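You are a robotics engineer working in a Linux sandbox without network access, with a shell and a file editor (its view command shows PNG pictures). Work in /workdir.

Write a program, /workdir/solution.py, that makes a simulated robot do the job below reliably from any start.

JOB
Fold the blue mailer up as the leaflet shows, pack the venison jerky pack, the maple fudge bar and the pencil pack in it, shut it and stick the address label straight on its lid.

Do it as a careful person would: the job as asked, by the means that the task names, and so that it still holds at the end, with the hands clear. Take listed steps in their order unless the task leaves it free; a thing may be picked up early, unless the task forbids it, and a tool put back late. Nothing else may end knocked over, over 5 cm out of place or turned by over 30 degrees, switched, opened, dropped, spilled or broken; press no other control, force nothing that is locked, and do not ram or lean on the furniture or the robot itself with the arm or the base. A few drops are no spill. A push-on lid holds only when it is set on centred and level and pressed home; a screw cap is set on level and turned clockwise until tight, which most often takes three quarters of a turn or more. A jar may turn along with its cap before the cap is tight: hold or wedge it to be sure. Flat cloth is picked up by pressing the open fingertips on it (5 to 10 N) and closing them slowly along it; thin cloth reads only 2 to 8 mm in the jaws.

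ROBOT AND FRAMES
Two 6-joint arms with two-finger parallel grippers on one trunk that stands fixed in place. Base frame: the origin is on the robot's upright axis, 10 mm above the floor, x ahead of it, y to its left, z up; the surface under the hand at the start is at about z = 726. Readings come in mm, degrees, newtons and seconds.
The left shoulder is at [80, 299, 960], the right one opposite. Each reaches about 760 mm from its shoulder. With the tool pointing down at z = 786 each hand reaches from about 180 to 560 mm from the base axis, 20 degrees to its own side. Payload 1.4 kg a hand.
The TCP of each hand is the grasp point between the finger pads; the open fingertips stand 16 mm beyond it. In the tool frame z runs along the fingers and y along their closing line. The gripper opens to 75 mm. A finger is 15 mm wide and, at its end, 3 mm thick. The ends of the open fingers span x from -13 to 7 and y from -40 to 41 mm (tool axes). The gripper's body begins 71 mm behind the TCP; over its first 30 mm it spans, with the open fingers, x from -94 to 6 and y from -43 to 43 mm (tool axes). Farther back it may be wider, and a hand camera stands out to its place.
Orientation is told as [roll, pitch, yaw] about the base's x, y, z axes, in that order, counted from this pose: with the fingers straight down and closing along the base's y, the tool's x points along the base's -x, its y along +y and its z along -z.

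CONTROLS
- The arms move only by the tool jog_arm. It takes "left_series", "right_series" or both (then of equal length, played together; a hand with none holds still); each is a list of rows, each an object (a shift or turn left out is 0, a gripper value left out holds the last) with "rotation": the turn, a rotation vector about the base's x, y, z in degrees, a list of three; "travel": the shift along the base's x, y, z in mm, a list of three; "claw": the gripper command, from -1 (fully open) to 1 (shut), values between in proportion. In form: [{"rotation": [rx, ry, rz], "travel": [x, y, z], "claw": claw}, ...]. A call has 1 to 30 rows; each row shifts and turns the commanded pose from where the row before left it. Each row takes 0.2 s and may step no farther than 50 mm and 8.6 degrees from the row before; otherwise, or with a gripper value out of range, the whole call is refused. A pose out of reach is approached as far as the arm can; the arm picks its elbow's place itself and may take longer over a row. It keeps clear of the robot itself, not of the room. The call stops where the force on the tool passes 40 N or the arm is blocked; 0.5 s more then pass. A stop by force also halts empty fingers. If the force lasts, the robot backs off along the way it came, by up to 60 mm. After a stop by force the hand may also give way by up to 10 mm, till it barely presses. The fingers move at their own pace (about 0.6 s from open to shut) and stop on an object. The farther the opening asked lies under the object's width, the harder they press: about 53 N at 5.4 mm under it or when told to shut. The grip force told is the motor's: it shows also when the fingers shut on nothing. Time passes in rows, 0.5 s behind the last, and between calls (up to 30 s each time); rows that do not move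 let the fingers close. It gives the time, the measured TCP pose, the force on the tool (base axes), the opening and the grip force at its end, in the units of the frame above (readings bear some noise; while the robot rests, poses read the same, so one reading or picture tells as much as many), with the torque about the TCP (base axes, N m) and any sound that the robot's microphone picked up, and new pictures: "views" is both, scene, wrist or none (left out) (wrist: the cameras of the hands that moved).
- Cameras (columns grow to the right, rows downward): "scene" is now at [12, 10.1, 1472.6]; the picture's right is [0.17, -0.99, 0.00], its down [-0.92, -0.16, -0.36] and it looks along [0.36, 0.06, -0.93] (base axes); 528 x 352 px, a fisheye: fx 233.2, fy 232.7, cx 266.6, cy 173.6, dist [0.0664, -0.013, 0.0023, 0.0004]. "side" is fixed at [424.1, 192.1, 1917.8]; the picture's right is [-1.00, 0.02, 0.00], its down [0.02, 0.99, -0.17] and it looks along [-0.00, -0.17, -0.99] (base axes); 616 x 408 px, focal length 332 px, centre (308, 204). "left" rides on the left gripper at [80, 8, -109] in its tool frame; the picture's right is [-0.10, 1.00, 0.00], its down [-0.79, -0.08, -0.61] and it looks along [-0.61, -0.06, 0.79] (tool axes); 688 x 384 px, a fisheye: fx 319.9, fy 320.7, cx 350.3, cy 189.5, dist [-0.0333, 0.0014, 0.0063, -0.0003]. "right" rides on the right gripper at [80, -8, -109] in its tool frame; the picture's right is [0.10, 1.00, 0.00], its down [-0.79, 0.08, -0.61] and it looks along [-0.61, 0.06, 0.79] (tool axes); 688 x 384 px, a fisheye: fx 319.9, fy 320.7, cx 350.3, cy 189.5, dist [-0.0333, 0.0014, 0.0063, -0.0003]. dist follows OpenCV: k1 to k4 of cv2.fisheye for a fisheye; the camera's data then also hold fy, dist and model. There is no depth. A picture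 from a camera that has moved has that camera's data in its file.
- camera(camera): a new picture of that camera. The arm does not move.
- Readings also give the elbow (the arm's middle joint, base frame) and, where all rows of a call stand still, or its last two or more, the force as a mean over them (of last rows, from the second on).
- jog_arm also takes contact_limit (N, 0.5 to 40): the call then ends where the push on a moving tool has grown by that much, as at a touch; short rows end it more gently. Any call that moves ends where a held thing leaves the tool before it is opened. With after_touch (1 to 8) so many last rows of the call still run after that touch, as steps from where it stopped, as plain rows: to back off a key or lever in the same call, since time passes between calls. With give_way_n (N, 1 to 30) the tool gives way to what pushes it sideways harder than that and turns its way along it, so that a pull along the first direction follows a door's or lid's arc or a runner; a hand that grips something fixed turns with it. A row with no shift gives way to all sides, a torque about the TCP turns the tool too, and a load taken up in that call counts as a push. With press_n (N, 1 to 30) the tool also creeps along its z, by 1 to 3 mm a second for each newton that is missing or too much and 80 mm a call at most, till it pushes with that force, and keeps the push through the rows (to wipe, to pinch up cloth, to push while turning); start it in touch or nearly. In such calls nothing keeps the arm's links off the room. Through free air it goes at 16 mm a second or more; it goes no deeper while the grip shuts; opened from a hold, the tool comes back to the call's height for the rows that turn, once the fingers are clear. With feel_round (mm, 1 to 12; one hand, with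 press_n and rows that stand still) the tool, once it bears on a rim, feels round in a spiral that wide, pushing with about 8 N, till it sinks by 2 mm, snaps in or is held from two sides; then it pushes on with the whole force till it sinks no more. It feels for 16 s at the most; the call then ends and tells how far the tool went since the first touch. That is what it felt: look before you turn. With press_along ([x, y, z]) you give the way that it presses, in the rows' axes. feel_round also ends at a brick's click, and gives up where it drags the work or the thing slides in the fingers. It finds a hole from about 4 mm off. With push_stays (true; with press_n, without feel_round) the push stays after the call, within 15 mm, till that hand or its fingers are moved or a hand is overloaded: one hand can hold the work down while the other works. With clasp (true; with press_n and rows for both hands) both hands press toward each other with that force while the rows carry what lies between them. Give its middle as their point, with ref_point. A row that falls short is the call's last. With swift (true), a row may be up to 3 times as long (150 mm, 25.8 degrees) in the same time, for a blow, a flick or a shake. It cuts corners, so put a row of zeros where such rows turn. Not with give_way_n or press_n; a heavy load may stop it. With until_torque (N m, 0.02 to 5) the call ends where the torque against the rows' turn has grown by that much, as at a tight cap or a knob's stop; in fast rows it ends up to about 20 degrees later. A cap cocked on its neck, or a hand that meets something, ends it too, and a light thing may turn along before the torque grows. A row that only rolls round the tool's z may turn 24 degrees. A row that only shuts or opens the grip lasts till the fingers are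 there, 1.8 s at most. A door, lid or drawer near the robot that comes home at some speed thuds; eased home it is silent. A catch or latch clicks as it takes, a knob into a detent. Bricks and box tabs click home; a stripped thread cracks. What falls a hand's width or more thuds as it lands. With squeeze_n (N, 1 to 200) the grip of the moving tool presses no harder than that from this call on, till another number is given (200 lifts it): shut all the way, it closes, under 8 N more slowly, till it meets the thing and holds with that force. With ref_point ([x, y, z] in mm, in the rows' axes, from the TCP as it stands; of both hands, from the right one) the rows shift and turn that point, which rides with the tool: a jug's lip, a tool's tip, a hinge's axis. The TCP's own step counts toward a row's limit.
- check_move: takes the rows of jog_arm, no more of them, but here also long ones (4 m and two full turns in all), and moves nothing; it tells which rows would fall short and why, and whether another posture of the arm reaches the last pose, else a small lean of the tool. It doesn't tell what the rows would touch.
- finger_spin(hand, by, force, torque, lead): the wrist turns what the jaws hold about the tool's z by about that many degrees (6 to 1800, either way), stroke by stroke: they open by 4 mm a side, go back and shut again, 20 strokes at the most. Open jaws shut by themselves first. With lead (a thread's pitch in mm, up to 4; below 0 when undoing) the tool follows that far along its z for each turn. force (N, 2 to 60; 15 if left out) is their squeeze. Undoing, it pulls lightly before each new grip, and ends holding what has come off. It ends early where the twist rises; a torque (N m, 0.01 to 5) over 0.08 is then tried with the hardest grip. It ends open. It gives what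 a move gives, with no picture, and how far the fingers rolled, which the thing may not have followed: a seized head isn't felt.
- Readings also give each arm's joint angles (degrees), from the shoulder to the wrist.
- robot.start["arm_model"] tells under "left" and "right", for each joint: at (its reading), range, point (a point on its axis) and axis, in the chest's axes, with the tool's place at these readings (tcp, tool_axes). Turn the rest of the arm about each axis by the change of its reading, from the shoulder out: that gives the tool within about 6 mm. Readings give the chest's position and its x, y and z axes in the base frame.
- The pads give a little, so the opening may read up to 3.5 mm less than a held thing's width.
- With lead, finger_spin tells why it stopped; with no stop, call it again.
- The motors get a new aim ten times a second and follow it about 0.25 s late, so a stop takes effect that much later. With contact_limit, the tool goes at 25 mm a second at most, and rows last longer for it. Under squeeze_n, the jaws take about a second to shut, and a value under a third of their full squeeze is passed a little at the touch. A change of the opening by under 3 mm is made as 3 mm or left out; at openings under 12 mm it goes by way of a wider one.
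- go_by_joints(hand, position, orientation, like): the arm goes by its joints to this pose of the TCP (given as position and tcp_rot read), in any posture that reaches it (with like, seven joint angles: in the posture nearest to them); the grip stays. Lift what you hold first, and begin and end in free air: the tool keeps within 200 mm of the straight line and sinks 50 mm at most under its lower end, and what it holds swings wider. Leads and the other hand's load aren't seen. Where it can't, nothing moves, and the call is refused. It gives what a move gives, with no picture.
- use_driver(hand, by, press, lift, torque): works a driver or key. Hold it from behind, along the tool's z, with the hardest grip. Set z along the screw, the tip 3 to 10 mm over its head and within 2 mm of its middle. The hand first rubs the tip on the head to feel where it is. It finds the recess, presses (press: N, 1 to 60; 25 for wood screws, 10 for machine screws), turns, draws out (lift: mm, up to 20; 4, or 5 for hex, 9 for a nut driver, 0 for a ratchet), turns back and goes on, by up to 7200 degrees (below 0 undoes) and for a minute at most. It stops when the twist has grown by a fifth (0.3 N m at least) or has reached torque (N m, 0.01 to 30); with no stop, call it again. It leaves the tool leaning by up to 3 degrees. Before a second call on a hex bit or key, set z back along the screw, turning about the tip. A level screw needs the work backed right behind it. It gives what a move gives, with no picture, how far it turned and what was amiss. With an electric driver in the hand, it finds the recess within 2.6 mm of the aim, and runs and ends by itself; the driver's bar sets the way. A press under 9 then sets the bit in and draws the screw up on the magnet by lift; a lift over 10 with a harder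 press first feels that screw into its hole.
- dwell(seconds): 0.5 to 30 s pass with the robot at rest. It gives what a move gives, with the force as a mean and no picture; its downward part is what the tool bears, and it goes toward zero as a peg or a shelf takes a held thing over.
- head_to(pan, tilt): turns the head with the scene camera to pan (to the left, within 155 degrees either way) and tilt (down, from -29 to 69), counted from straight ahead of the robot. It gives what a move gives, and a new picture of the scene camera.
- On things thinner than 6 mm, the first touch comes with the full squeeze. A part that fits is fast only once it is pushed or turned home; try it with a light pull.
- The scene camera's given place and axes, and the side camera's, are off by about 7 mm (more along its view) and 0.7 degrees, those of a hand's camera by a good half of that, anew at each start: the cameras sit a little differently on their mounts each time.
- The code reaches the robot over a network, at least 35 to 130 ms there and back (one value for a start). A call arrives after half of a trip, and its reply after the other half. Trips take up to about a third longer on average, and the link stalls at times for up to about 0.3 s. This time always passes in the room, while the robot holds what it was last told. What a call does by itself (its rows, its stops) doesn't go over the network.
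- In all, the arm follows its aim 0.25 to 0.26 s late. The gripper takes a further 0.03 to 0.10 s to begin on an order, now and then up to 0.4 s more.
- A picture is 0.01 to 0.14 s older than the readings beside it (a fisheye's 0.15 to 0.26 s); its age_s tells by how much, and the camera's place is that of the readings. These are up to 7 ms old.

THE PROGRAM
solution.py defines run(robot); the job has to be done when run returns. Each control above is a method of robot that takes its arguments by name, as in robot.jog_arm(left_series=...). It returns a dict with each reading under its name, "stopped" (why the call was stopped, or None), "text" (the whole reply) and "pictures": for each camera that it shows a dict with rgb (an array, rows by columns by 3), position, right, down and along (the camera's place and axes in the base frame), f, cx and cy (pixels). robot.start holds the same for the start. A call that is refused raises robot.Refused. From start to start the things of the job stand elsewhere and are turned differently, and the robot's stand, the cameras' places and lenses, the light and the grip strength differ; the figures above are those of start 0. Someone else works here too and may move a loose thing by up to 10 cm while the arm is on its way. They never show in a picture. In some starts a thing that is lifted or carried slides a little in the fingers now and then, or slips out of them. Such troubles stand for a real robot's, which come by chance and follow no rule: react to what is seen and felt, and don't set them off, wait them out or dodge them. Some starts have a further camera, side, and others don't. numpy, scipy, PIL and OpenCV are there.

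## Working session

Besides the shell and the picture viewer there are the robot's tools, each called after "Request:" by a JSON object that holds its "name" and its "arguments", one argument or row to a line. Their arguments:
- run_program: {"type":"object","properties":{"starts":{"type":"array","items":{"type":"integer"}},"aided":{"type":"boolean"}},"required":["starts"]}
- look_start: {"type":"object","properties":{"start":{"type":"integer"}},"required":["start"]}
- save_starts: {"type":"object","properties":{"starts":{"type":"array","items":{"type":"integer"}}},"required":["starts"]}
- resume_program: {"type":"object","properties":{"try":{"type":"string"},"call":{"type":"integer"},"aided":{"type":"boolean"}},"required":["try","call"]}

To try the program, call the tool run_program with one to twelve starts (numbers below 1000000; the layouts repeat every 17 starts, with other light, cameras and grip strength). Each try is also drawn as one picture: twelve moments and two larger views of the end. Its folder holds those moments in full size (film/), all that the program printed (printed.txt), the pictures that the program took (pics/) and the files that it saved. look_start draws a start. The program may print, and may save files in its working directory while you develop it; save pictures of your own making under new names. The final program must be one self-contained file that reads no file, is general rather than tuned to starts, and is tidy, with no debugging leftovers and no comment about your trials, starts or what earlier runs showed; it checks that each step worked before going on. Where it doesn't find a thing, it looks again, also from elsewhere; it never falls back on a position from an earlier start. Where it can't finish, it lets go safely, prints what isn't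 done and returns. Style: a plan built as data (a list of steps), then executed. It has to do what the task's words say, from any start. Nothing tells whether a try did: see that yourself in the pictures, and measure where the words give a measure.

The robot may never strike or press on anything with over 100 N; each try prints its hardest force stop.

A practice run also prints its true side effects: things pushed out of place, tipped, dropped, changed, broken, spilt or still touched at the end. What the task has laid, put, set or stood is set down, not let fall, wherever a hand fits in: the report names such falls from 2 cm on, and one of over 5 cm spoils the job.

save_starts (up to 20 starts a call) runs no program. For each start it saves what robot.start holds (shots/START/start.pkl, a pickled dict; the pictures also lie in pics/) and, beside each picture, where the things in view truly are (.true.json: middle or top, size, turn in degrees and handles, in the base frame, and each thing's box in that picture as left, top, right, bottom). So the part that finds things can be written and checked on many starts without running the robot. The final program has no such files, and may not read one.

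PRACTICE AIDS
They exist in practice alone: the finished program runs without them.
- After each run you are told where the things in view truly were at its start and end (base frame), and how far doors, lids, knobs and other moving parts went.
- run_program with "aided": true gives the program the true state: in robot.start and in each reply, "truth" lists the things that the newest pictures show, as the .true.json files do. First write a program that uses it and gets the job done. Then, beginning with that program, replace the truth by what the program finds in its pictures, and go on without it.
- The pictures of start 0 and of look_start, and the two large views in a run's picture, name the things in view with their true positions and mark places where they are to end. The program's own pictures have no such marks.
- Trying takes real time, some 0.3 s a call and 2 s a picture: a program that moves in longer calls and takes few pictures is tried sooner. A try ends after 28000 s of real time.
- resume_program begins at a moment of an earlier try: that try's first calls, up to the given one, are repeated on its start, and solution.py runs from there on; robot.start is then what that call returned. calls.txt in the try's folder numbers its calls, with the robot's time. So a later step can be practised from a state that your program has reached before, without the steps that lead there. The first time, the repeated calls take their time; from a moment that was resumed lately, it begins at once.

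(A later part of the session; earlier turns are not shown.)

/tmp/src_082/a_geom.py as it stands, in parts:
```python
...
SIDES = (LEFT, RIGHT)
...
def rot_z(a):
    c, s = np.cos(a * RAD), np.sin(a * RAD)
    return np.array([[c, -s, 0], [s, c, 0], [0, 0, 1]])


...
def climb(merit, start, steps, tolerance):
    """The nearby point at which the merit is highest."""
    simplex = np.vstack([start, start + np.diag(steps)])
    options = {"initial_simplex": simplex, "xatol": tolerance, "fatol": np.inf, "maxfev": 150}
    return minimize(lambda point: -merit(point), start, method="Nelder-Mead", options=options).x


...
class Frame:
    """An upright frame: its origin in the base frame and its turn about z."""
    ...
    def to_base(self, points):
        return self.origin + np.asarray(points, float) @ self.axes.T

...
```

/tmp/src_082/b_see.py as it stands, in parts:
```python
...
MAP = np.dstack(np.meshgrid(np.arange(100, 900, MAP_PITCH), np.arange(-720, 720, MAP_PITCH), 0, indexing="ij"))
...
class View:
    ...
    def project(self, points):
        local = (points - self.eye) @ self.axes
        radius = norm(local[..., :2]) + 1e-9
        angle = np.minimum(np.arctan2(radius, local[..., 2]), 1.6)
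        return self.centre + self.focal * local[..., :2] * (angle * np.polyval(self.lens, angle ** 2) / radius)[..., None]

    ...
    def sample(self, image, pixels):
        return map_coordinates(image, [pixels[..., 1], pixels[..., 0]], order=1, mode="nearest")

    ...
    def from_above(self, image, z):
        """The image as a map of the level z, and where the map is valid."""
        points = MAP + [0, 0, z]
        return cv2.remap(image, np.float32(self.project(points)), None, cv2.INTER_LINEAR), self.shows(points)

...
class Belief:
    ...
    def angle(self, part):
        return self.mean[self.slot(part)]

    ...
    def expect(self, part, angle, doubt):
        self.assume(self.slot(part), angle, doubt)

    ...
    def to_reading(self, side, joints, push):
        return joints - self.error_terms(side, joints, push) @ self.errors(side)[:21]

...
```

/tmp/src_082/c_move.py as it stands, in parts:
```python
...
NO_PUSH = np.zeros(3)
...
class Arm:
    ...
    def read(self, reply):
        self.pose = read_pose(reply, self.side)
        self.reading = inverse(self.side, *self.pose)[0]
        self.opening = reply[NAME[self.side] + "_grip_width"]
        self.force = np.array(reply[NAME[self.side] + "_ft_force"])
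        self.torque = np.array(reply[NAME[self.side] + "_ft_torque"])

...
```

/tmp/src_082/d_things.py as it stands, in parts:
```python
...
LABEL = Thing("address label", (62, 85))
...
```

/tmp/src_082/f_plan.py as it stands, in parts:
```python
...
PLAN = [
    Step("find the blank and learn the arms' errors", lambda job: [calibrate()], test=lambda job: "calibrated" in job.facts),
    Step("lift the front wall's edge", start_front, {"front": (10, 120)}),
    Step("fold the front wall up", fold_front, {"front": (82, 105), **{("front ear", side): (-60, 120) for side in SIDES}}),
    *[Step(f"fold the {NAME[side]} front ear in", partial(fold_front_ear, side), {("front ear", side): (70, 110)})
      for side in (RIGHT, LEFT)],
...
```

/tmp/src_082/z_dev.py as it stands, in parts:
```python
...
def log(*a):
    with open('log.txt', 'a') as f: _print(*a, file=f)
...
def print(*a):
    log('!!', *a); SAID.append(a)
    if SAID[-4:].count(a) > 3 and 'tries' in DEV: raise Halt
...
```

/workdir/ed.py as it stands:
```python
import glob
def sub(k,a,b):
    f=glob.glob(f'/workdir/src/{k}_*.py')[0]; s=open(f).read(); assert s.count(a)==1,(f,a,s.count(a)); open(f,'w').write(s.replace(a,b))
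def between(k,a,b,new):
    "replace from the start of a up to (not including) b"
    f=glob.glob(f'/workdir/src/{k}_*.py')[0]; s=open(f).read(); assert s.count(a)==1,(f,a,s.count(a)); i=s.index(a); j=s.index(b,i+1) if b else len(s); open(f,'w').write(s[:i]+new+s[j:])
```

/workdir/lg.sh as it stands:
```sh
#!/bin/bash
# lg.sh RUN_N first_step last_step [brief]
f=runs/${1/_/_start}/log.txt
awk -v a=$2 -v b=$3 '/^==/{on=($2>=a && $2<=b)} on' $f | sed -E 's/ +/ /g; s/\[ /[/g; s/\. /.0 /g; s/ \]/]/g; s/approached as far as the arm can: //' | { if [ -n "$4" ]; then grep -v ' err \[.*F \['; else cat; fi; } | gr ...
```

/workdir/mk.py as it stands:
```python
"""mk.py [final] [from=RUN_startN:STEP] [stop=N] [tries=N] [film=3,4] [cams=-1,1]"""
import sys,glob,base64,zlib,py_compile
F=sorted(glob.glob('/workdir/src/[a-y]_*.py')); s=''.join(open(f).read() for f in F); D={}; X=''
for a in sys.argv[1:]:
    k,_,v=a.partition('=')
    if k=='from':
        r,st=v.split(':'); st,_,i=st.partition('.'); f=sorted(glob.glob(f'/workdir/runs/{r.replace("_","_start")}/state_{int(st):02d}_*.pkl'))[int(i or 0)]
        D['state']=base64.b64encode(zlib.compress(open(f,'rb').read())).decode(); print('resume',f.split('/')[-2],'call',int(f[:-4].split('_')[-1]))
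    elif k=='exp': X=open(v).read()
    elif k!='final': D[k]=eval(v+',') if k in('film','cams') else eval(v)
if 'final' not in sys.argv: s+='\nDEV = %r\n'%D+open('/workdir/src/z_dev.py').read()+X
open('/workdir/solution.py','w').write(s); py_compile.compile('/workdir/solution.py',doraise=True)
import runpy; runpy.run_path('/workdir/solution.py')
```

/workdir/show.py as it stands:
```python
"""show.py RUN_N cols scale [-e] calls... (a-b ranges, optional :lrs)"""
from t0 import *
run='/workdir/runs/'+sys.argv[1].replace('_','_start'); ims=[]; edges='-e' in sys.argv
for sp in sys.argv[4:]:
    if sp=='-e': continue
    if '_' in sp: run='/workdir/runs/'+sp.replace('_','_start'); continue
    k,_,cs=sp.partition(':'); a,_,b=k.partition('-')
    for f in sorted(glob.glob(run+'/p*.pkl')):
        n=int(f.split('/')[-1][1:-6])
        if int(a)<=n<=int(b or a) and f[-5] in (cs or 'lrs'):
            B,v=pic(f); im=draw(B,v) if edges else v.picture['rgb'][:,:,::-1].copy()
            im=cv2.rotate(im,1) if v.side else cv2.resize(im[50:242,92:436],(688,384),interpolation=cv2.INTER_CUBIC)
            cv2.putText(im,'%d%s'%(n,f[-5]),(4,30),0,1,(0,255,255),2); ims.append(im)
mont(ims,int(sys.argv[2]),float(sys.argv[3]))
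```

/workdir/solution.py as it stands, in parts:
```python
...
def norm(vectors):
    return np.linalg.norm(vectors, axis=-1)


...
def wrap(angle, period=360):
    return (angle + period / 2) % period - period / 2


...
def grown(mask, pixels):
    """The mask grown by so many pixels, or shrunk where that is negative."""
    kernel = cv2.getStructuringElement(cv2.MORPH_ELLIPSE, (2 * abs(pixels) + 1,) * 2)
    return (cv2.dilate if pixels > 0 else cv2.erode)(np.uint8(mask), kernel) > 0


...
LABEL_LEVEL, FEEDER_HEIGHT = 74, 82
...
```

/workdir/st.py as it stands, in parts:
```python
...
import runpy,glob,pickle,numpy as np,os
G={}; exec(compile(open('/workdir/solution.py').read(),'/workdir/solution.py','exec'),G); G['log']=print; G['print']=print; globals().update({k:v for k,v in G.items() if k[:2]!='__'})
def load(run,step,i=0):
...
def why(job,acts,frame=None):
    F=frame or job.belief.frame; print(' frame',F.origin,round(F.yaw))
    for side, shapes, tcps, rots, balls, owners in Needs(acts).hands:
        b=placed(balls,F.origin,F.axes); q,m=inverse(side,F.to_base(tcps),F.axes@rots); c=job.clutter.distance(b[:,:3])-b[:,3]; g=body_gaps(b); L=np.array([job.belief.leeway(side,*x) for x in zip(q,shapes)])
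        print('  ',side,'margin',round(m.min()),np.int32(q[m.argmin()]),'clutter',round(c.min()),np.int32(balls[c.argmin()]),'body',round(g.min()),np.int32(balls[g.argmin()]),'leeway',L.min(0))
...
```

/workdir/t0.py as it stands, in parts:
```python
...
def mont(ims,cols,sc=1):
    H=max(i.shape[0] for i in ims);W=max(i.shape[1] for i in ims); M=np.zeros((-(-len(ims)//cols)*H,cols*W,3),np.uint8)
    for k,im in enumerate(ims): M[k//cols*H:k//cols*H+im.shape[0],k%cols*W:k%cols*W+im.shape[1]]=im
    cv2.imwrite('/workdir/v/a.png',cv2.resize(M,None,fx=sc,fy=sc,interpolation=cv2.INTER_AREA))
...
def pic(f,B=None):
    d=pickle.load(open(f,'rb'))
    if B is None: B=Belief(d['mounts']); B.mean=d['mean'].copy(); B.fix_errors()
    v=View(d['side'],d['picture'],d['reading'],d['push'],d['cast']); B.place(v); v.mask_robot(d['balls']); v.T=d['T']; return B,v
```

```bash
cd /workdir && ./lg.sh 082_59 14 14 | head -24 | cut -c1-110; ./lg.sh 082_63 14 14 | head -12 | cut -c1-110; ./lg.sh 082_67 21 21 | cut -c1-120 | head -50
```

```text
== 14 pack the maple fudge bar call 325 t653
 spare 66 lying 117
 327 spot maple l [-3.3 4.2 0.2]
 328 t658 l [11.4 -1.5 61.4] err [1.0 -1.5 -0.7] F [-0.2 1.2 1.1] g 64.0
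 329 spot maple l [-3.0 3.2 0.1]
 330 mapl[422, 375, 746] y162 t0
 330 t660 l [5.1 -1.7 10.2] err [5.1 -1.7 7.2] F [2.4 5.9 28.8] g 63.3
!! pack the maple fudge bar: something is in the left hand's way
 331 trea[399, 328, 739] y162 t0 penc[374, 252, 746] y160 t0 mapl[423, 377, 746] y162 t0
 331 t662 l [-387.0 -94.1 14.9] err [0.5 -5.1 7.9] F [6.0 -1.6 28.5] g 74.5
 332 mapl[423, 378, 746] y162 t0
 332 t664 l [-332.7 389.4 818.6] err [-1.9 -0.2 0.5] F [0.3 -0.5 -2.9] g 74.9
 333 t665 r [322.0 35.8 190.4] err [0.2 -0.4 0.4] F [-0.8 -2.7 -1.4] g 0.0
 339 inspect 0.94 [405.3 -67.3 733.2 -101.4] err [-1.7 0.7 -1.8 -0.4] lfe 93/90 fit 0.93
== 14 pack the maple fudge bar call 339 t672
 spare 66 lying 117
 341 spot maple l [-3.2 3.3 0.3]
!! pack the maple fudge bar: the maple fudge bar is not where it was
 342 t677 l [-389.6 -110.5 124.6] err [-0.7 -1.2 -0.5] F [0.8 0.3 1.5] g 74.9
 343 t678 r [321.4 32.5 190.0] err [1.9 -1.5 -0.0] F [-1.5 -3.0 -1.1] g 0.0
 349 inspect 0.94 [405.1 -67.7 733.2 -101.4] err [-1.9 0.3 -1.8 -0.4] lfe 94/90 fit 0.95
== 14 pack the maple fudge bar call 349 t685
 spare 66 lying 117
 351 spot maple l [-3.4 2.9 0.6]
== 14 pack the maple fudge bar call 651 t1250
 spare 46 lying 107
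 653 spot maple l [-3.9 1.5 -0.6]
 654 t1255 l [9.7 -0.9 59.1] err [-0.7 -0.9 -3.0] F [0.2 0.4 1.2] g 63.8
 655 spot maple l [-3.8 0.8 -0.6]
 656 mapl[441, 228, 747] y-17 t0
 656 t1257 l [1.7 1.0 10.8] err [1.7 1.0 7.8] F [3.3 -2.7 28.4] g 63.5
!! pack the maple fudge bar: something is in the left hand's way
 657 trea[437, 274, 740] y-16 t0 penc[460, 351, 748] y-18 t0 mapl[441, 227, 747] y-17 t0
 657 t1258 l [-366.5 -39.1 15.2] err [-2.3 -1.1 8.2] F [-5.0 -1.8 27.6] g 74.1
 658 mapl[441, 227, 748] y-17 t0
 658 t1260 l [-279.6 434.6 819.1] err [-0.7 2.2 -0.7] F [0.2 -0.3 -2.7] g 74.5
== 21 stick the address label on the lid call 473 t921
 spare 100 lying 147
 476 spot venis s None
 476 spot maple s None
 476 spot penci s None
 476 spot addre s [4.5 -1.2 -2.4]
 482 inspect 0.95 [421.7 -6.2 743.6 -87.9] err [-0.3 -0.2 -1.4 0.1] lbe 86/90 rfe 79/90 fit 0.92
== 21 stick the address label on the lid call 482 t943
 spare 18 lying 148
 484 spot addre r [-4.2 -3.0 0.5]
 485 t951 r [29.5 -75.2 37.7] err [-4.9 -0.6 -2.9] F [0.1 0.9 -0.2] g 40.2
 486 spot addre r None
 489 spot venis s None
 489 spot maple s None
 489 spot penci s None
 489 spot addre s [4.4 -1.3 -2.4]
!! stick the address label on the lid: the address label is not where it was
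 490 t960 l [-541.3 -162.8 198.7] err [1.1 -0.5 2.3] F [-2.3 1.8 1.8] g 0.0
 491 t962 r [515.8 -202.1 195.9] err [-1.2 -1.7 -0.5] F [-0.2 -0.5 -1.8] g 0.0
 497 inspect 0.96 [421.8 -5.3 743.6 -88.0] err [-0.2 0.7 -1.4 0.0] lbe 86/90 rfe 79/90 fit 0.92
== 21 stick the address label on the lid call 497 t973
 spare 17 lying 147
 499 spot addre r [-4.3 -3.2 0.9]
 500 t981 r [31.3 -76.5 39.2] err [-3.1 -1.9 -1.3] F [-0.5 -0.0 1.9] g 40.2
 501 spot addre r [-3.1 -2.6 0.9]
 502 addr[351, -402, 828] y-105 t11
 502 t987 r [-2.2 -22.4 9.1] err [-2.2 -3.3 -1.8] F [0.7 2.0 -1.1] g 24.2
 503 addr[359, -402, 833] y-104 t2
 503 t988 r [388.9 -106.0 87.1] err [-3.1 0.8 2.2] F [1.1 1.3 -0.6] g 0.4
 504 t989 r [388.9 -106.0 87.1] err [-3.1 0.8 2.2] F [0.1 1.3 0.5] g 0.4
 505 addr[363, -404, 887] y-104 t63
 506 addr[363, -404, 898] y-104 t63
 506 t997 r [-3.4 1.5 103.3] err [-3.4 1.5 3.3] F [-0.9 0.9 -1.4] g 0.4
 507 addr[409, -25, 903] y-89 t50
 509 peek [421.4 -6.1 743.6 -87.8] err [-0.6 -0.1 -1.4 0.2] lbe 86/90 rfe 79/90 fit 0.78
 510 addr[424, -28, 830] y-89 t10
 510 t1007 r [19.5 -27.0 87.3] err [-0.5 -1.0 -2.7] F [0.3 0.1 1.6] g 0.4
 511 t1009 l [24.4 33.3 103.1] err [4.4 3.3 2.1] F [-5.1 -4.9 -0.5] g 0.0
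 512 addr[424, -28, 830] y-89 t14
 512 t1010 l [20.8 31.7 74.5] err [0.8 1.7 -1.5] F [-0.3 2.3 11.9] g 0.0
 513 addr[423, -28, 829] y-89 t15 blue[422, -7, 746] y-88 t0
 513 t1012 r [20.5 -26.3 92.4] err [0.5 -0.3 -0.6] F [-0.2 0.2 -2.1] g 12.5
 514 addr[422, -28, 820] y-89 t4
 514 t1016 r [139.9 -68.2 151.9] err [-0.1 1.8 1.9] F [-0.9 -0.2 -3.4] g 12.5
 515 addr[422, -28, 818] y-89 t2
 515 t1017 l [20.2 30.2 94.0] err [0.2 0.2 -2.0] F [1.4 0.6 -2.6] g 0.0
 516 t1018 l [19.9 0.7 73.7] err [-0.1 0.7 -2.3] F [1.5 2.0 10.7] g 0.0
 517 t1019 l [19.9 0.7 73.7] err [-0.1 0.7 -2.3] F [1.0 2.3 11.7] g 0.0
 518 t1020 l [22.4 0.8 97.1] err [2.4 0.8 1.1] F [-0.6 0.2 -1.3] g 0.0
 519 t1022 l [18.8 -30.6 72.8] err [-1.2 -0.6 -3.2] F [-3.4 -2.9 4.9] g 0.0
```

```bash
cd /workdir && cat > /tmp/p.py <<'E'
import glob,re
ok={1:0,5:0,7:0}
for f in sorted(glob.glob('/workdir/runs/0[6-8]*/log.txt')):
    for blk in re.split(r'^== ',open(f).read(),flags=re.M)[1:]:
        n=int(blk.split()[0])
        if n in ok:
            k={1:'fw',5:'rbe',7:'lbe'}[n]; v=re.findall(r'\b'+k+r'=(-?\d+)',blk); blk=blk[blk.rfind('spare'):]
            L=re.findall(r't\d+ ([lr]) \[(.*?)\] err.*F \[(.*?)\] g ([\d.]+)',blk)
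            if v and int(v[-1])>=10: ok[n]+=1
            elif len(L)>3: print(f.split('/')[3],n,L[0][0],v,[(' '.join(l[1].split()),l[2].split()[2],l[3]) for l in L[:3]], 'reach' in blk)
print(ok)
E
python3 /tmp/p.py; python3 show.py 082_67 2 0.8 486 501; sed -n '/^def pack_colour/,$p' src/d_things.py
```

```text
061_start4 5 r [] [('89.3 87.9 0.4', '25.3', '69.9'), ('86.8 87.8 0.7', '25.1', '65.0'), ('81.9 88.2 -1.2', '17.8', '53.1')] False
061_start4 5 r [] [('87.9 87.4 0.4', '25.', '69.6'), ('86.9 87.7 0.5', '25.2', '67.6'), ('79.4 87.8 -1.4', '16.7', '51.3')] False
062_start4 5 r [] [('89.3 88.2 0.4', '25.8', '69.9'), ('87.9 88.6 0.5', '27.3', '65.0'), ('87.7 88.1 0.4', '26.1', '65.0')] False
072_start7 7 l ['5', '7', '9'] [('-88.5 84.2 0.1', '26.3', '70.0'), ('-84.2 84.4 1.2', '24.7', '60.8'), ('-90.7 84.5 -0.7', '14.7', '51.5')] False
075_start8 1 r ['4', '0'] [('54.6 -65.2 1.4', '26.2', '74.4'), ('53.9 -61.5 1.9', '22.6', '66.2'), ('54.5 -59.2 -1.1', '15.9', '56.9')] False
078_start19 1 r ['5', '0'] [('56.2 -60.9 2.1', '23.5', '75.1'), ('56.3 -58.6 2.1', '22.8', '70.0'), ('55.9 -55.3 -0.7', '13.1', '58.3')] False
078_start33 1 r [] [('57.7 -58.6 45.', '1.1', '74.9'), ('58.8 -99. 40.8', '2.4', '74.9'), ('148.3 263.2 776.9', '1.9', '74.9')] True
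078_start33 1 r [] [('57.9 -59.5 46.', '1.4', '74.9'), ('59.1 -99.9 41.8', '2.2', '74.9'), ('150.4 264.3 848.3', '-1.2', '74.9')] True
078_start33 1 r [] [('53.9 -57.4 5.3', '3.6', '74.9'), ('54.9 -61.5 2.1', '10.2', '57.3'), ('52.9 -48.7 -0.6', '7.', '56.9')] True
080_start39 5 r ['5', '9'] [('87.4 84.3 -0.1', '23.4', '69.2'), ('83.8 83.3 0.7', '22.2', '60.4'), ('82.5 83.4 -1.2', '16.8', '51.2')] False
080_start40 1 r [] [('55.1 -55.1 43.1', '0.3', '74.9'), ('54.9 -96.7 38.7', '1.2', '74.9'), ('215.4 261.5 837.6', '-2.4', '74.9')] True
080_start50 1 r [] [('55.3 -60.5 43.4', '-0.3', '75.0'), ('-259.1 96.2 190.8', '-0.3', '0.0'), ('56.5 -101. 39.3', '-0.5', '75.0')] True
082_start60 1 l ['5', '0'] [('-77.2 -64.2 2.5', '23.1', '75.0'), ('-76. -59.2 3.4', '21.9', '68.9'), ('-77. -55.6 -1.1', '15.4', '55.7')] False
082_start60 1 l ['5', '0'] [('-74.3 -63.5 3.3', '22.', '74.8'), ('-74.3 -59.8 3.5', '23.8', '68.4'), ('-75.4 -55.6 -0.7', '14.5', '55.2')] False
{1: 45, 5: 39, 7: 38}
def pack_colour(view, pack, share=1.0):
    """Where the picture has the pack's hue and at least this share of its least saturation."""
    hue, saturation, value = hsv(view.rgb)
    mask = (hue > pack.hues[0]) & (hue < pack.hues[1]) & (saturation > share * pack.saturation) & (value > 0.12)
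    return np.uint8(grown(grown(grown(mask & view.clear, 2), -3), 1))


def pack_outlines(view, pack):
    """Outlines of distinct, mostly unhidden patches of the pack's colour, each with its saturation."""
    in_the_open = grown(np.pad(view.clear, 1), -2)[1:-1, 1:-1]
    for share in (1.2, 1, 0.8, 0.62):  # bright light pales the colours
        for contour in cv2.findContours(pack_colour(view, pack, share), cv2.RETR_EXTERNAL, cv2.CHAIN_APPROX_NONE)[0]:
            pixels = contour[:, 0]
            inside = cv2.fillPoly(np.zeros(in_the_open.shape, np.uint8), [pixels], 1) > 0
            saturation = np.percentile(hsv(view.rgb[None, inside])[1], 70)
            if saturation > 1.25 * share * pack.saturation and in_the_open[pixels[:, 1], pixels[:, 0]].mean() > 0.6:
                yield pixels, saturation


def find_pack(view, pack, foot, table):
    """The frame of a pack that lies flat on this level, or None."""
    length, width, height = pack.size
    corners = lattice([-length / 2, -width / 2, 0], [length / 2, width / 2, height], 25)
    ways = np.array([rot_z(angle)[:2, 0] for angle in range(0, 360, 10)]).T
    found = []
    for pixels, saturation in pack_outlines(view, pack):
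        outline = np.float32(view.on_level(pixels, foot + height / 2)[:, :2])
        (x, y), (a, b), yaw = cv2.minAreaRect(outline)
        if not (0.7 < max(a, b) / length < 1.4 and 0.45 < cv2.contourArea(outline) / (length * width) < 2.2):
            continue
        scale = np.sqrt(cv2.contourArea(pixels) / cv2.contourArea(outline))
        extents = (pixels @ ways).max(0) + 0.5

        def misses(pose):
            return ((view.project(Frame([*pose[:2], foot], pose[2]).to_base(corners)) @ ways).max(0) - extents) / scale

        fit = least_squares(misses, [x, y, yaw + 90 * (b > a)], loss="soft_l1", f_scale=2)
        steep = unit(view.eye - [x, y, foot])[2] > 0.6
        if steep and np.mean(abs(fit.fun)) < 3 + 1.5 / scale and within(table, fit.x) > 15:
            found.append((np.mean(abs(fit.fun)) - 15 * saturation, *fit.x))
    if not found:
        return None
    _, x, y, yaw = min(found)
    return Frame([x, y, foot], yaw)


def find_label(view, level, where):
    """The frame of the label, whose far part lies on something dark at this level, or None."""
    width, length = LABEL.size
    light = view.rgb[..., 0] / np.percentile(view.rgb[..., 0][view.clear], 95)
    image, shown = view.from_above(np.float32(light), level)
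    darkest, brightest = image * shown, np.maximum(image, np.float32(~shown))
    reach = 20
    around = MAP[:2 * reach + 1, :2 * reach + 1] - MAP[reach, reach]
    found = []
    for yaw in range(-170, -9, 8):
        u, v, _ = np.moveaxis(around @ rot_z(yaw), -1, 0)
        beyond = np.maximum(abs(u) - width / 2, abs(v) - length / 2)
        border = (beyond > 1) & (beyond < 16) & (v > -8)
        inside = cv2.filter2D(darkest, -1, (beyond < 0) / np.sum(beyond < 0))
        outside = [cv2.filter2D(brightest, -1, border * part / np.sum(border * part)) for part in (u < -30, u > 30, v > 40)]
        _, best, _, (column, row) = cv2.minMaxLoc(inside - np.max(outside, axis=0), np.uint8(shown & where))
        found.append((best, *MAP[row, column, :2], yaw))
    rim = np.array([(s * width / 2, v, 0, s, 0, 0) for s in SIDES for v in np.arange(-6, 40, 3)]
                   + [(u, length / 2, 0, 0, 1, 0) for u in np.arange(-27, 28, 3)])

    def steps(pose, blur):
        frame = Frame([*pose[:2], level], pose[2])
        offsets = np.linspace(-blur, blur, 8)
        pixels = view.project(frame.to_base(rim[:, None, :3] + offsets[:, None] * rim[:, None, 3:]))
        return view.sample(light, pixels) @ -np.sign(offsets) / 4

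    pose = np.array(max(found)[1:])
    for blur in (8, 3):
        pose = climb(lambda trial: steps(trial, blur).mean(), pose, [3, 3, 4], 0.1)
    return Frame([*pose[:2], level], pose[2]) if np.percentile(steps(pose, 7), 25) > 0.2 else None
```

View /workdir/v/a.png

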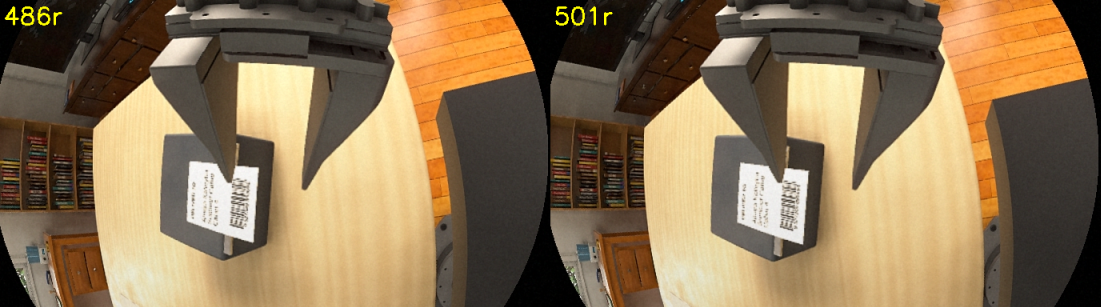

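```bash
cd /workdir && cat t0.py | head -30; cat > v_.py <<'E'
from t0 import *
import st, re
from multiprocessing import Pool
src=open('solution.py').read()
def one(r):
    log=open(r+'/log.txt').read(); out=[]
    try: job=st.load(r[5:].replace('_start','_'),21,0)
    except Exception as e: return ''
    for n,c in re.findall(r'(\d+) spot addre (\w)',log):
        f='%s/p%03d_%s.pkl'%(r,int(n),c)
        try: B,v=pic(f)
        except Exception: continue
        T=pickle.load(open(f,'rb'))['T']['address label']
        if T['tilt']>5: continue
        P=np.percentile; S=[]
        def spy(a,q):
            x=P(a,q); S.append(x); return x
        np.percentile=spy
        F=st.G['find_label'](v,B.table+LABEL_LEVEL,grown(job.clutter.heights==FEEDER_HEIGHT,25)); np.percentile=P
        out.append('%s%.2f%s'%(c,S[-1],'(%.0f,%.0f)'%(norm(F.origin[:2]-T['centre'][:2]),wrap(F.yaw-T['yaw'],180)) if F else 'NONE'))
    return r[5:].replace('_start','_')+' '+' '.join(out)
with Pool(2) as p: print('\n'.join(x for x in p.map(one,sorted(glob.glob('runs/07[6-8]*')+glob.glob('runs/08[02]*'))) if x))
E
OMP_NUM_THREADS=1 python3 v_.py
```

```text
import pickle,glob,time,sys
exec(''.join(open(f).read() for f in sorted(glob.glob('/workdir/src/[a-y]_*.py'))))
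np.set_printoptions(precision=2,suppress=True,linewidth=200)
def mounts(S):
    out={}
    for s in SIDES:
        p,R=read_pose(S,s); e,A=given_pose(S['pictures'][NAME[s]]); out[s]=((e-p)@R,R.T@A)
    return out
def views(B,d,F={}):
    q={s:inverse(s,*read_pose(d,s))[0] for s in SIDES}; Z=np.zeros(3)
    balls=np.vstack([arm_balls(forward(s,B.from_reading(s,q[s],F.get(s,Z))),d[NAME[s]+'_grip_width']) for s in SIDES])
    V=[View(s,d['pictures'][n],q.get(s),F.get(s,Z)) for s,n in NAME.items() if n in d['pictures']]
    for v in V: B.place(v); v.mask_robot(balls)
    return V
def load(p): return [pickle.load(open(f,'rb')) for f in sorted(glob.glob(p))]
def draw(B,v,sc=1):
    im=cv2.resize(np.ascontiguousarray(v.picture['rgb'][:,:,::-1]),None,fx=sc,fy=sc,interpolation=cv2.INTER_CUBIC)
    i,P,g,f=v.match_edges(*B.poses(),3)
    for q,x in zip(v.project(P),f): cv2.circle(im,tuple(np.int32(((q+.5)*sc-.5)*16)),16,(0,0,255) if np.isnan(x) else (0,255,0) if abs(x)<1.2 else (0,255,255),-1,cv2.LINE_AA,4)
    return im
def mont(ims,cols,sc=1):
    H=max(i.shape[0] for i in ims);W=max(i.shape[1] for i in ims); M=np.zeros((-(-len(ims)//cols)*H,cols*W,3),np.uint8)
    for k,im in enumerate(ims): M[k//cols*H:k//cols*H+im.shape[0],k%cols*W:k%cols*W+im.shape[1]]=im
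    cv2.imwrite('/workdir/v/a.png',cv2.resize(M,None,fx=sc,fy=sc,interpolation=cv2.INTER_AREA))
TN={'front':'front wall','back':'back wall','lid':'lid','tuck':'tuck flap','front ear':'front ear','back ear':'back ear','wing':'lid wing','outer':'outer wall','ridge':'wall top','inner':'inner wall'}
def tname(p): return 'blue mailer '+(TN[p] if isinstance(p,str) else NAME[p[1]]+' '+TN[p[0]])
def bel(st):
    B=Belief(None); B.mounts,B.mean,B.cov=pickle.load(open(f'/workdir/v/b{st}.pkl','rb')); return B
def pic(f,B=None):
    d=pickle.load(open(f,'rb'))
076_15 s0.31(2,0) s0.31(2,0) s0.32(2,0) r0.62(4,-0) r0.63(4,-0)
076_6 s0.33(0,1) r0.55(0,0) r0.53(2,1)
078_17 s0.42(3,1) r0.57(7,1) r0.57(6,1) r0.64(8,1) r0.57(6,1) r0.59(7,1) r0.63(7,1) r0.56(7,1) r0.57(7,1)
078_19 s0.36(3,2) r0.65(1,1) r0.65(2,1)
078_25 s0.30(2,0) r0.52(6,1) r0.53(5,1)
078_30 s0.24(5,-1) r0.49(6,-0) r0.49(6,0)
078_31 s0.35(4,-1) r0.54(4,-0) r0.55(4,-0)
078_33 s0.30(1,-1) r0.43(9,0) r0.45(8,1)
080_34 s0.36(3,1) r0.49(6,1) r0.49(7,1)
080_35 s0.37(4,-0) r0.58(8,0) r0.56(7,0)
080_37 s0.33(2,1) r0.55(5,0) r0.52(5,0)
080_50 s0.42(2,1) r0.56(8,0) r0.57(7,1)
082_55 s0.40(5,1) s0.39(5,1) r0.51(3,0) r0.55(1,1)
082_56 s0.40(1,-1) r0.58(13,-0) r0.57(12,0)
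082_57 s0.32(2,1) s0.32(2,1) r0.60(3,0) r0.59(2,1)
082_58 s0.36(4,-1) r0.54(6,-1) r0.53(6,-1)
082_59 s0.38(1,-0) r0.57(6,1) r0.56(5,1)
082_60 s0.29(4,0) s0.29(4,0) r0.52(6,1) r0.52(5,1)
082_61 s0.34(1,2) r0.54(5,-0) r0.56(4,-0)
082_62 s0.40(1,-1) r0.53(6,-0) r0.52(5,0)
082_63 s0.30(2,-0) r0.47(9,-0) r0.48(8,0)
082_67 s-0.01NONE s0.20(5,-2) r0.45(5,1) r-0.01NONE s0.20(5,-2) r0.47(5,1) r0.47(4,1)
```

```bash
cd /workdir && cp v_.py lab.py && cat > v_.py <<'E'
from t0 import *
import st,re
job=st.load('082_67',21,0); ims=[]
log=open('runs/082_start67/log.txt').read()
for n,c in [re.findall(r'(\d+) spot addre (\w)',log)[i] for i in (0,1,3)]:
    f='runs/082_start67/p%03d_%s.pkl'%(int(n),c); B,view=pic(f); T=pickle.load(open(f,'rb'))['T']['address label']; level=B.table+LABEL_LEVEL; where=grown(job.clutter.heights==FEEDER_HEIGHT,25)
    width, length = LABEL.size
    light = view.rgb[..., 0] / np.percentile(view.rgb[..., 0][view.clear], 95)
    image, shown = view.from_above(np.float32(light), level)
    darkest, brightest = image * shown, np.maximum(image, np.float32(~shown))
    reach = 20; around = MAP[:2 * reach + 1, :2 * reach + 1] - MAP[reach, reach]; found=[]; tr=[]
    near=norm(MAP[...,:2]-T['centre'][:2])<12
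    for yaw in range(-170, -9, 8):
        u, v, _ = np.moveaxis(around @ rot_z(yaw), -1, 0)
        beyond = np.maximum(abs(u) - width / 2, abs(v) - length / 2)
        border = (beyond > 1) & (beyond < 16) & (v > -8)
        inside = cv2.filter2D(darkest, -1, (beyond < 0) / np.sum(beyond < 0))
        outside = [cv2.filter2D(brightest, -1, border * part / np.sum(border * part)) for part in (u < -30, u > 30, v > 40)]
        for L,m in ((found,where&~near),(tr,near)):
            _, best, _, (column, row) = cv2.minMaxLoc(inside - np.max(outside, axis=0), np.uint8(shown & m))
            L.append((best, *MAP[row, column, :2], yaw, inside[row,column],*[o[row,column] for o in outside]))
    print(n,c,T['centre'],T['yaw'],np.array(max(found)),np.array(max(tr)))
    i,j=np.argwhere(near).mean(0).astype(int); im=np.uint8(np.clip(np.dstack([image*shown,image,image])*230,0,255))[i-45:i+45,j-45:j+45][::-1,::-1]
    ims.append(cv2.resize(im,None,fx=4,fy=4,interpolation=0))
mont(ims,3)
E
python3 v_.py
```

```text
58 s [352.0, -402.0, 820.0] -104.0 [   0.3  296.  -312.   -82.     0.9    0.5    0.5    0.5] [   0.3  356.  -404.  -106.     1.     0.6    0.7    0.6]
476 s [352.0, -402.0, 820.0] -104.0 [   0.3  364.  -408.  -106.     0.9    0.7    0.7    0.6] [   0.3  356.  -404.  -106.     1.     0.6    0.7    0.6]
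486 r [352.0, -402.0, 820.0] -104.0 [   0.3  556.  -584.  -170.     0.5    0.3    0.3    0.2] [   0.2  360.  -408.   -90.     0.7    0.4    0.5    0.4]
```

View /workdir/v/a.png

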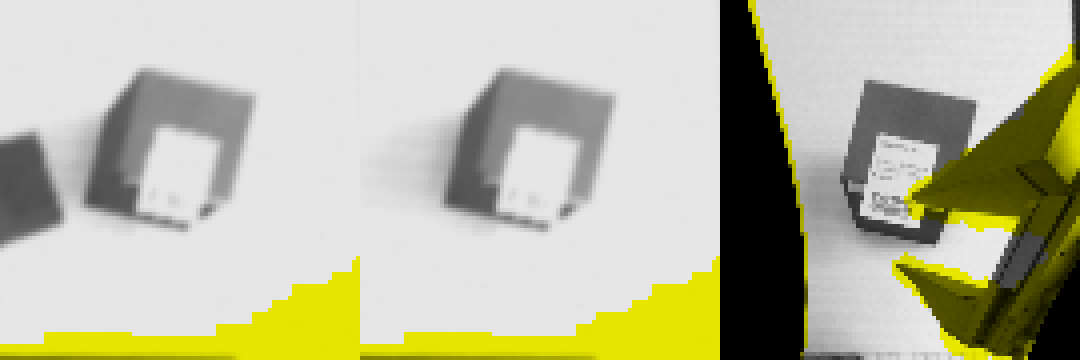

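```bash
cd /workdir && cat > /tmp/e1.py <<'E'
from ed import *
between('d','def find_label(view, level, where):',None,'''def label_guesses(image, shown, where, count=4):
    """Poses (x, y, yaw) at which a view from above has a light patch of the label's size in a darker border."""
    (width, length), reach, yaws, scores = LABEL.size, 20, range(-170, -9, 8), []
    darkest, brightest = image * shown, np.maximum(image, np.float32(~shown))
    around = MAP[:2 * reach + 1, :2 * reach + 1] - MAP[reach, reach]
    for yaw in yaws:
        u, v, _ = np.moveaxis(around @ rot_z(yaw), -1, 0)
        beyond = np.maximum(abs(u) - width / 2, abs(v) - length / 2)
        border = (beyond > 1) & (beyond < 16) & (v > -8)
        inside = cv2.filter2D(darkest, -1, (beyond < 0) / np.sum(beyond < 0))
        outside = [cv2.filter2D(brightest, -1, border * part / np.sum(border * part)) for part in (u < -30, u > 30, v > 40)]
        scores.append(inside - np.max(outside, axis=0))
    best, turn = np.max(scores, axis=0), np.argmax(scores, axis=0)
    for _ in range(count):
        cell = cv2.minMaxLoc(best, np.uint8(shown & where))[3][::-1]
        yield np.array([*MAP[cell][:2], yaws[turn[cell]]])
        where = where & (norm(MAP - MAP[cell]) > 30)


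def find_label(view, level, where):
    """The frame of the label, whose far part lies on something dark at this level, or None."""
    width, length = LABEL.size
    light = view.rgb[..., 0] / np.percentile(view.rgb[..., 0][view.clear], 95)
    rim = np.array([(s * width / 2, v, 0, s, 0, 0) for s in SIDES for v in np.arange(-6, 40, 3)]
                   + [(u, length / 2, 0, 0, 1, 0) for u in np.arange(-27, 28, 3)])

    def steps(pose, blur):
        frame = Frame([*pose[:2], level], pose[2])
        offsets = np.linspace(-blur, blur, 8)
        pixels = view.project(frame.to_base(rim[:, None, :3] + offsets[:, None] * rim[:, None, 3:]))
        return view.sample(light, pixels) @ -np.sign(offsets) / 4

    found = []
    for pose in label_guesses(*view.from_above(np.float32(light), level), where):
        for blur in (8, 3):
            pose = climb(lambda trial: steps(trial, blur).mean(), pose, [3, 3, 4], 0.1)
        found.append((np.percentile(steps(pose, 7), 25), *pose))
    contrast, x, y, yaw = max(found)
    return Frame([x, y, level], yaw) if contrast > 0.13 else None
''')
E
PYTHONPATH=. python3 /tmp/e1.py; python3 mk.py; sed -i "s/(c,S\[-1\],/(c,max(S[1:]),'|%.2f'%sorted(S[1:])[-2]+'',/; s/'%s%.2f%s'/'%s%.2f%s%s'/; s/07\[6-8\]/078/" lab.py; OMP_NUM_THREADS=1 python3 lab.py | cut -c1-110
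```

```text
078_17 s0.42|0.42(3,1) r0.57|0.57(7,1) r0.57|0.01(6,1) r0.64|0.64(8,1) r0.57|0.57(6,1) r0.59|0.59(7,1) r0.63|0
078_19 s0.36|0.36(3,2) r0.65|0.65(1,1) r0.65|0.65(2,1)
078_25 s0.30|0.30(2,0) r0.52|0.52(6,1) r0.53|0.00(5,1)
078_30 s0.24|0.06(5,-1) r0.49|0.49(6,-0) r0.49|-0.00(6,0)
078_31 s0.35|0.35(4,-1) r0.54|0.54(4,-0) r0.55|0.00(4,-0)
078_33 s0.30|0.05(1,-1) r0.43|0.43(9,0) r0.45|-0.01(8,1)
080_34 s0.36|0.36(3,1) r0.49|0.49(6,1) r0.49|0.01(7,1)
080_35 s0.37|0.37(4,-0) r0.58|0.58(8,0) r0.56|0.01(7,0)
080_37 s0.33|0.14(2,1) r0.55|0.55(5,0) r0.53|0.52(5,0)
080_50 s0.42|0.24(2,1) r0.56|0.28(8,0) r0.57|0.01(7,1)
082_55 s0.40|0.40(5,1) s0.40|0.39(5,1) r0.51|0.51(3,0) r0.55|0.00(1,1)
082_56 s0.40|0.19(1,-1) r0.58|0.58(13,-0) r0.57|0.57(12,0)
082_57 s0.32|0.32(2,1) s0.32|0.12(2,1) r0.60|0.60(3,0) r0.59|0.59(2,1)
082_58 s0.36|0.36(4,-1) r0.54|0.54(6,-1) r0.53|0.53(6,-1)
082_59 s0.38|0.38(1,-0) r0.58|0.57(6,1) r0.56|0.01(5,1)
082_60 s0.29|0.29(4,0) s0.29|0.29(4,0) r0.52|0.52(6,0) r0.52|-0.00(5,1)
082_61 s0.34|0.10(1,2) r0.54|0.54(5,-0) r0.56|0.01(4,-0)
082_62 s0.40|0.40(1,-1) r0.53|0.53(6,-0) r0.52|0.52(5,-0)
082_63 s0.30|0.30(2,-0) r0.47|0.47(9,-0) r0.48|0.01(8,0)
082_67 s0.21|0.02(5,-3) s0.20|0.03(5,-2) r0.45|0.00(5,1) r0.46|0.01(4,1) s0.20|0.02(5,-2) r0.47|0.01(5,1) r0.4
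```

```bash
cd /workdir && ./lg.sh 082_63 3 4 b | grep -E "==|drag|spare" | sed 's/ drag to //' | tr '\n' ' ' | cut -c1-900; echo; cat > v_.py <<'E'
from st import *
job=load('082_63',3,1)
print(job.belief.angle('front'),job.belief.angle(('front ear',1)))
why(job,PLAN[3].acts(job))
job.belief.expect('front',88,1); job.belief.expect(('front ear',1),-15,1)
why(job,PLAN[3].acts(job))
print(np.int32(job.belief.to_reading(1,np.array([-11,-8,150,30,85,55.]),NO_PUSH)))
job=load('082_67',3,0); why(job,PLAN[3].acts(job))
E
python3 v_.py;  ./lg.sh 082_67 3 3 | head -14 | cut -c1-130; ./lg.sh 082_67 1 1 | grep reach | cut -c1-10,70-120 | tr '\n' ' '
```

```text
== 3 fold the right front ear in call 126 t232 [303.4 -168.7 734.7] -83 [303.2 -168.3 734.7] -83 [302.5 -167.5 734.7] -83 [302.6 -167.5 734.7] -83 [303.4 -167.7 734.7] -83  spare -17 lying 9 == 3 fold the right front ear in call 224 t404 [296.5 -159.1 734.7] -77 [295.9 -157.4 734.7] -77 [296.0 -157.8 734.7] -77 [295.8 -158.2 734.7] -77 [296.4 -157.5 734.7] -77  spare -14 lying 14 == 3 fold the right front ear in call 321 t580 [295.9 -157.6 734.7] -78 [295.2 -156.9 734.7] -77 [295.3 -157.5 734.7] -77 [296.1 -157.6 734.7] -77 [295.9 -157.4 734.7] -78  spare -11 lying 15 == 4 fold the left front ear in call 419 t771 [297.1 -120.3 734.7] -103 [294.0 -128.1 734.7] -103  spare 2 lying 12 

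89.92299035792807 -38.077035521586225
 frame [ 288.3 -170.   734.7] -88
   -1 margin 115 [ 43  32 101  30  74  47] clutter 128 [-190  101   97   20] body 43 [-177  -57  133   24] leeway [114.5  40.4]
   1 margin 37 [-13  -4 156  28  90  63] clutter 55 [208 -53 121  12] body -14 [ 134 -133  123   14] leeway [ 32.3 -17.3]
 frame [ 288.3 -170.   734.7] -88
   -1 margin 115 [ 43  32 101  30  74  47] clutter 128 [-190  101   97   20] body 43 [-177  -57  133   24] leeway [114.5  40.4]
   1 margin 42 [-14  -2 154  28  90  62] clutter 56 [209 -60 123  14] body -3 [ 141 -122  123   14] leeway [ 37.2 -10.3]
[-10 -12 151  28  85  50]
 frame [327.1 -56.9 743.6] -62
   -1 margin 73 [ 32  23 138  -2  79  62] clutter 133 [-190  101   97   20] body 14 [-177  -57  133   24] leeway [72.5  9.7]
   1 margin 64 [27 25 98 55 90  0] clutter 46 [ 211 -113  123   14] body 103 [ 44 -93 185  24] leeway [67.4 95.8]
== 3 fold the right front ear in call 129 t211
 spare 10 lying 35
 133 peek [326.4 -57.3 743.6 -61.7] err [-1.6 0.7 -1.4 0.3] fit 0.86
 134 t222 l [-126.6 23.6 3.0] err [-1.6 -1.4 -0.0] F [-0.6 -0.1 3.8] g 0.0
 135 ["left hand out of reach, row 3 (row 3: the arm would meet the robot's body; short by 9.0 mm and 2.0 degrees)"]
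 135 t223 l [-123.9 25.4 3.3] err [1.1 0.4 0.3] F [-6.6 0.7 23.1] g 0.0
 136 ["left hand out of reach, row 1 (row 1: the arm would meet the robot's body; short by 13.0 mm and 3.0 degrees)"]
 137 ["left hand out of reach, row 1 (row 1: the arm would meet the robot's body; short by 15.0 mm and 4.0 degrees)"]
 137 t225 l [-123.0 25.9 3.9] err [2.0 0.9 0.9] F [-5.4 0.5 22.7] g 0.0
 138 t226 r [123.6 -77.8 44.9] err [-0.8 -1.4 -0.0] F [0.5 0.2 1.0] g 74.9
 139 rfe=0 fw=94
 139 t228 r [130.2 -52.0 44.1] err [0.9 -1.8 -0.9] F [-0.1 -2.3 0.3] g 14.8
 140 blue[328, -58, 747] y-62 t0 rfe=12 fw=90
 140 t230 r [128.6 -51.0 44.9] err [-0.7 -0.9 -0.1] F [-0.9 -4.0 -0.7] g 2.7
 83 ["righobot's body; short by 9.0 mm and 0.0 degrees)"]  84 ["righobot's body; short by 5.0 mm and 0.0 degrees)"]  85 ["righobot's body; short by 5.0 mm and 0.0 degrees)"]  86 ["righobot's body; short by 4.0 mm and 0.0 degrees)"]  87 ["righobot's body; short by 4.0 mm and 0.0 degrees)"]  88 ["righobot's body; short by 4.0 mm and 0.0 degrees)"]  89 ["righobot's body; short by 4.0 mm and 0.0 degrees)"]  90 ["righobot's body; short by 5.0 mm and 0.0 degrees)"]  91 ["righobot's body; short by 5.0 mm and 0.0 degrees)"]  92 ["righobot's body; short by 4.0 mm and 0.0 degrees)"]  93 ["righobot's body; short by 6.0 mm and 1.0 degrees)"]  94 ["righobot's body; short by 5.0 mm and 1.0 degrees)"]  95 ["righobot's body; short by 5.0 mm and 1.0 degrees)"]  96 ["righobot's body; short by 5.0 mm and 1.0 degrees)"]  97 ["righobot's body; short by 5.0 mm and 2.0 degrees)"]  98 ["righobot's body; short by 5.0 mm and 2.0 degrees)"]  99 ["righobot's body; short by 5.0 mm and 2.0 degrees)"]  100 ["rigrobot's body; short by 6.0 mm and 2.0 degrees)"] 
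```

```bash
cd /workdir && ./lg.sh 082_63 3 3 | head -40 | grep -v peek | cut -c1-100; cat > /tmp/d.py <<'E'
import glob,re,numpy as np
for f in sorted(glob.glob('/workdir/runs/08[02]*/log.txt')):
    t=open(f).read(); t=t[:t.find('== 9')]; out=[]
    for m in re.finditer(r'drag to \[(.*?)\] (-?\d+)\n.*?peek \[(.*?)\].*?inspect [\d.]+ \[(.*?)\]',t,flags=re.S):
        g=np.r_[np.float64(m[1].split())[:2],float(m[2])]; a=np.float64(m[3].split())[[0,1,3]]; b=np.float64(m[4].split())[[0,1,3]]
        out.append('%s>%s'%(np.int32(np.round(g-a)).tolist(),np.int32(np.round(b-a)).tolist()))
    print(f[14:-8].replace('_start','_'),' '.join(out[:5]).replace(', ',','))
E
python3 /tmp/d.py
```

```text
== 3 fold the right front ear in call 126 t232
 drag to [303.4 -168.7 734.7] -83
 131 t246 l [-150.4 -0.6 8.4] err [-0.4 -0.6 0.4] F [0.3 -0.6 1.0] g 0.0
 131 t246 r [114.9 24.5 7.2] err [-0.1 -0.5 -0.8] F [0.0 -0.9 2.5] g 0.0
 132 blue[296, -158, 737] y-93 t0
 133 blue[296, -160, 737] y-92 t0
 133 t254 l [-50.6 -86.5 2.1] err [-1.8 1.4 -5.9] F [-0.6 -4.9 7.2] g 0.0
 133 t254 r [119.2 119.3 1.0] err [1.4 -0.3 -7.0] F [-1.2 2.6 2.8] g 0.0
 134 fw=90
 134 t255 l [-50.5 -87.6 44.7] err [-1.7 0.3 -8.3] F [1.8 2.2 -1.9] g 0.0
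 134 t255 r [116.5 119.0 46.0] err [-1.4 -0.7 -7.0] F [-0.5 0.4 -1.5] g 0.0
 142 inspect 0.95 [292.5 -160.6 734.7 -92.0] err [-3.5 -0.6 -1.3 0.0] fit 0.93
 drag to [303.2 -168.3 734.7] -83
 147 t277 l [-149.7 -1.4 6.7] err [0.3 -1.4 -1.3] F [-0.4 0.1 1.1] g 0.0
 147 t277 r [149.8 -0.6 7.8] err [-0.2 -0.6 -0.2] F [-0.9 0.8 1.9] g 0.0
 148 blue[290, -170, 737] y-88 t0
 148 t281 l [-139.0 -16.2 2.2] err [0.2 -2.2 -5.8] F [-3.0 -4.1 3.1] g 0.0
 148 t281 r [158.5 45.7 0.2] err [2.4 6.6 -7.8] F [-0.0 4.3 10.0] g 0.0
 149 t282 l [-139.3 -14.9 44.5] err [-0.1 -0.9 -8.5] F [-0.6 0.1 -2.4] g 0.0
 149 t282 r [158.3 39.2 43.4] err [2.3 0.0 -9.6] F [1.0 -0.2 -2.7] g 0.0
 157 inspect 0.94 [287.6 -169.7 734.7 -88.4] err [-2.4 0.3 -1.3 -0.4] fit 0.92
 drag to [302.5 -167.5 734.7] -83
 162 t304 l [-150.5 0.2 6.7] err [-0.5 0.2 -1.3] F [-2.4 -1.2 0.7] g 0.0
 162 t304 r [149.3 -0.8 8.6] err [-0.7 -0.8 0.6] F [0.7 0.6 2.1] g 0.0
 163 blue[291, -170, 737] y-88 t0
 163 t308 l [-150.3 0.4 1.8] err [0.9 -0.9 -6.2] F [-2.5 -1.0 4.2] g 0.0
 163 t308 r [148.6 39.8 0.5] err [1.4 6.8 -7.5] F [-1.8 3.9 8.2] g 0.0
 164 t309 l [-150.9 2.5 43.4] err [0.2 1.2 -9.6] F [-1.0 -0.6 -2.4] g 0.0
 164 t309 r [147.7 33.5 44.1] err [0.5 0.5 -8.9] F [-0.3 -0.6 -1.8] g 0.0
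 172 inspect 0.95 [287.8 -169.9 734.7 -88.3] err [-3.2 0.1 -1.3 -0.3] fit 0.92
 drag to [302.6 -167.5 734.7] -83
 177 t331 l [-150.8 -2.6 6.9] err [-0.8 -2.6 -1.1] F [-1.2 -1.8 2.6] g 0.0
 177 t331 r [149.3 -1.3 7.3] err [-0.7 -1.3 -0.7] F [-0.4 -1.3 2.2] g 0.0
 178 t335 l [-150.9 -2.2 1.8] err [0.5 -3.5 -6.2] F [-1.3 0.5 7.2] g 0.0
 178 t335 r [148.0 38.1 0.0] err [1.1 5.2 -8.0] F [-2.1 3.5 9.7] g 0.0
 179 t336 l [-150.9 0.5 42.1] err [0.5 -0.8 -10.9] F [-0.1 0.8 -2.4] g 0.0
080_34 [28,-18,41]>[6,-18,31] [21,-1,10]>[8,-2,4]
080_35 [10,-92,30]>[-4,-86,25] [2,10,18]>[-6,5,13] [-3,42,21]>[-8,32,17]
080_37 [1,0,16]>[-4,-2,11]
080_38 [-57,-24,-6]>[-51,-21,-4]
080_39 [19,40,-10]>[12,34,-8] [-3,16,-12]>[-4,17,-9]
080_40 [109,88,18]>[86,78,8] [20,-23,43]>[6,-32,35] [16,10,8]>[7,0,6] [-2,26,-4]>[-4,23,-3] [5,21,-30]>[-6,20,-24]
080_46 [108,38,-52]>[73,38,-33] [37,-44,-19]>[38,-38,-14] [-73,25,68]>[-75,10,34] [6,51,38]>[10,50,33] [-12,-3,7]>[-16,-13,6]
080_50 [36,13,12]>[19,4,6] [17,10,6]>[14,8,3] [-1,59,-30]>[-11,62,-27]
082_55 
082_56 [24,34,-16]>[15,31,-13] [-3,14,-7]>[-4,16,-7]
082_57 [-10,84,10]>[-11,79,8]
082_58 [-12,49,16]>[-17,42,13]
082_59 [-53,-43,10]>[-46,-37,8] [-56,11,15]>[-52,11,12]
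082_60 [-39,52,-7]>[-37,46,-8]
082_61 [-38,8,-11]>[-38,10,-10]
082_62 
082_63 [58,53,-38]>[37,63,-35] [24,-6,-5]>[20,-4,-5] [-12,-51,40]>[-23,-43,31] [10,-8,9]>[-6,-9,3] [15,3,5]>[0,0,0]
082_67 [26,20,14]>[12,13,10] [0,33,-36]>[-17,36,-34]
```

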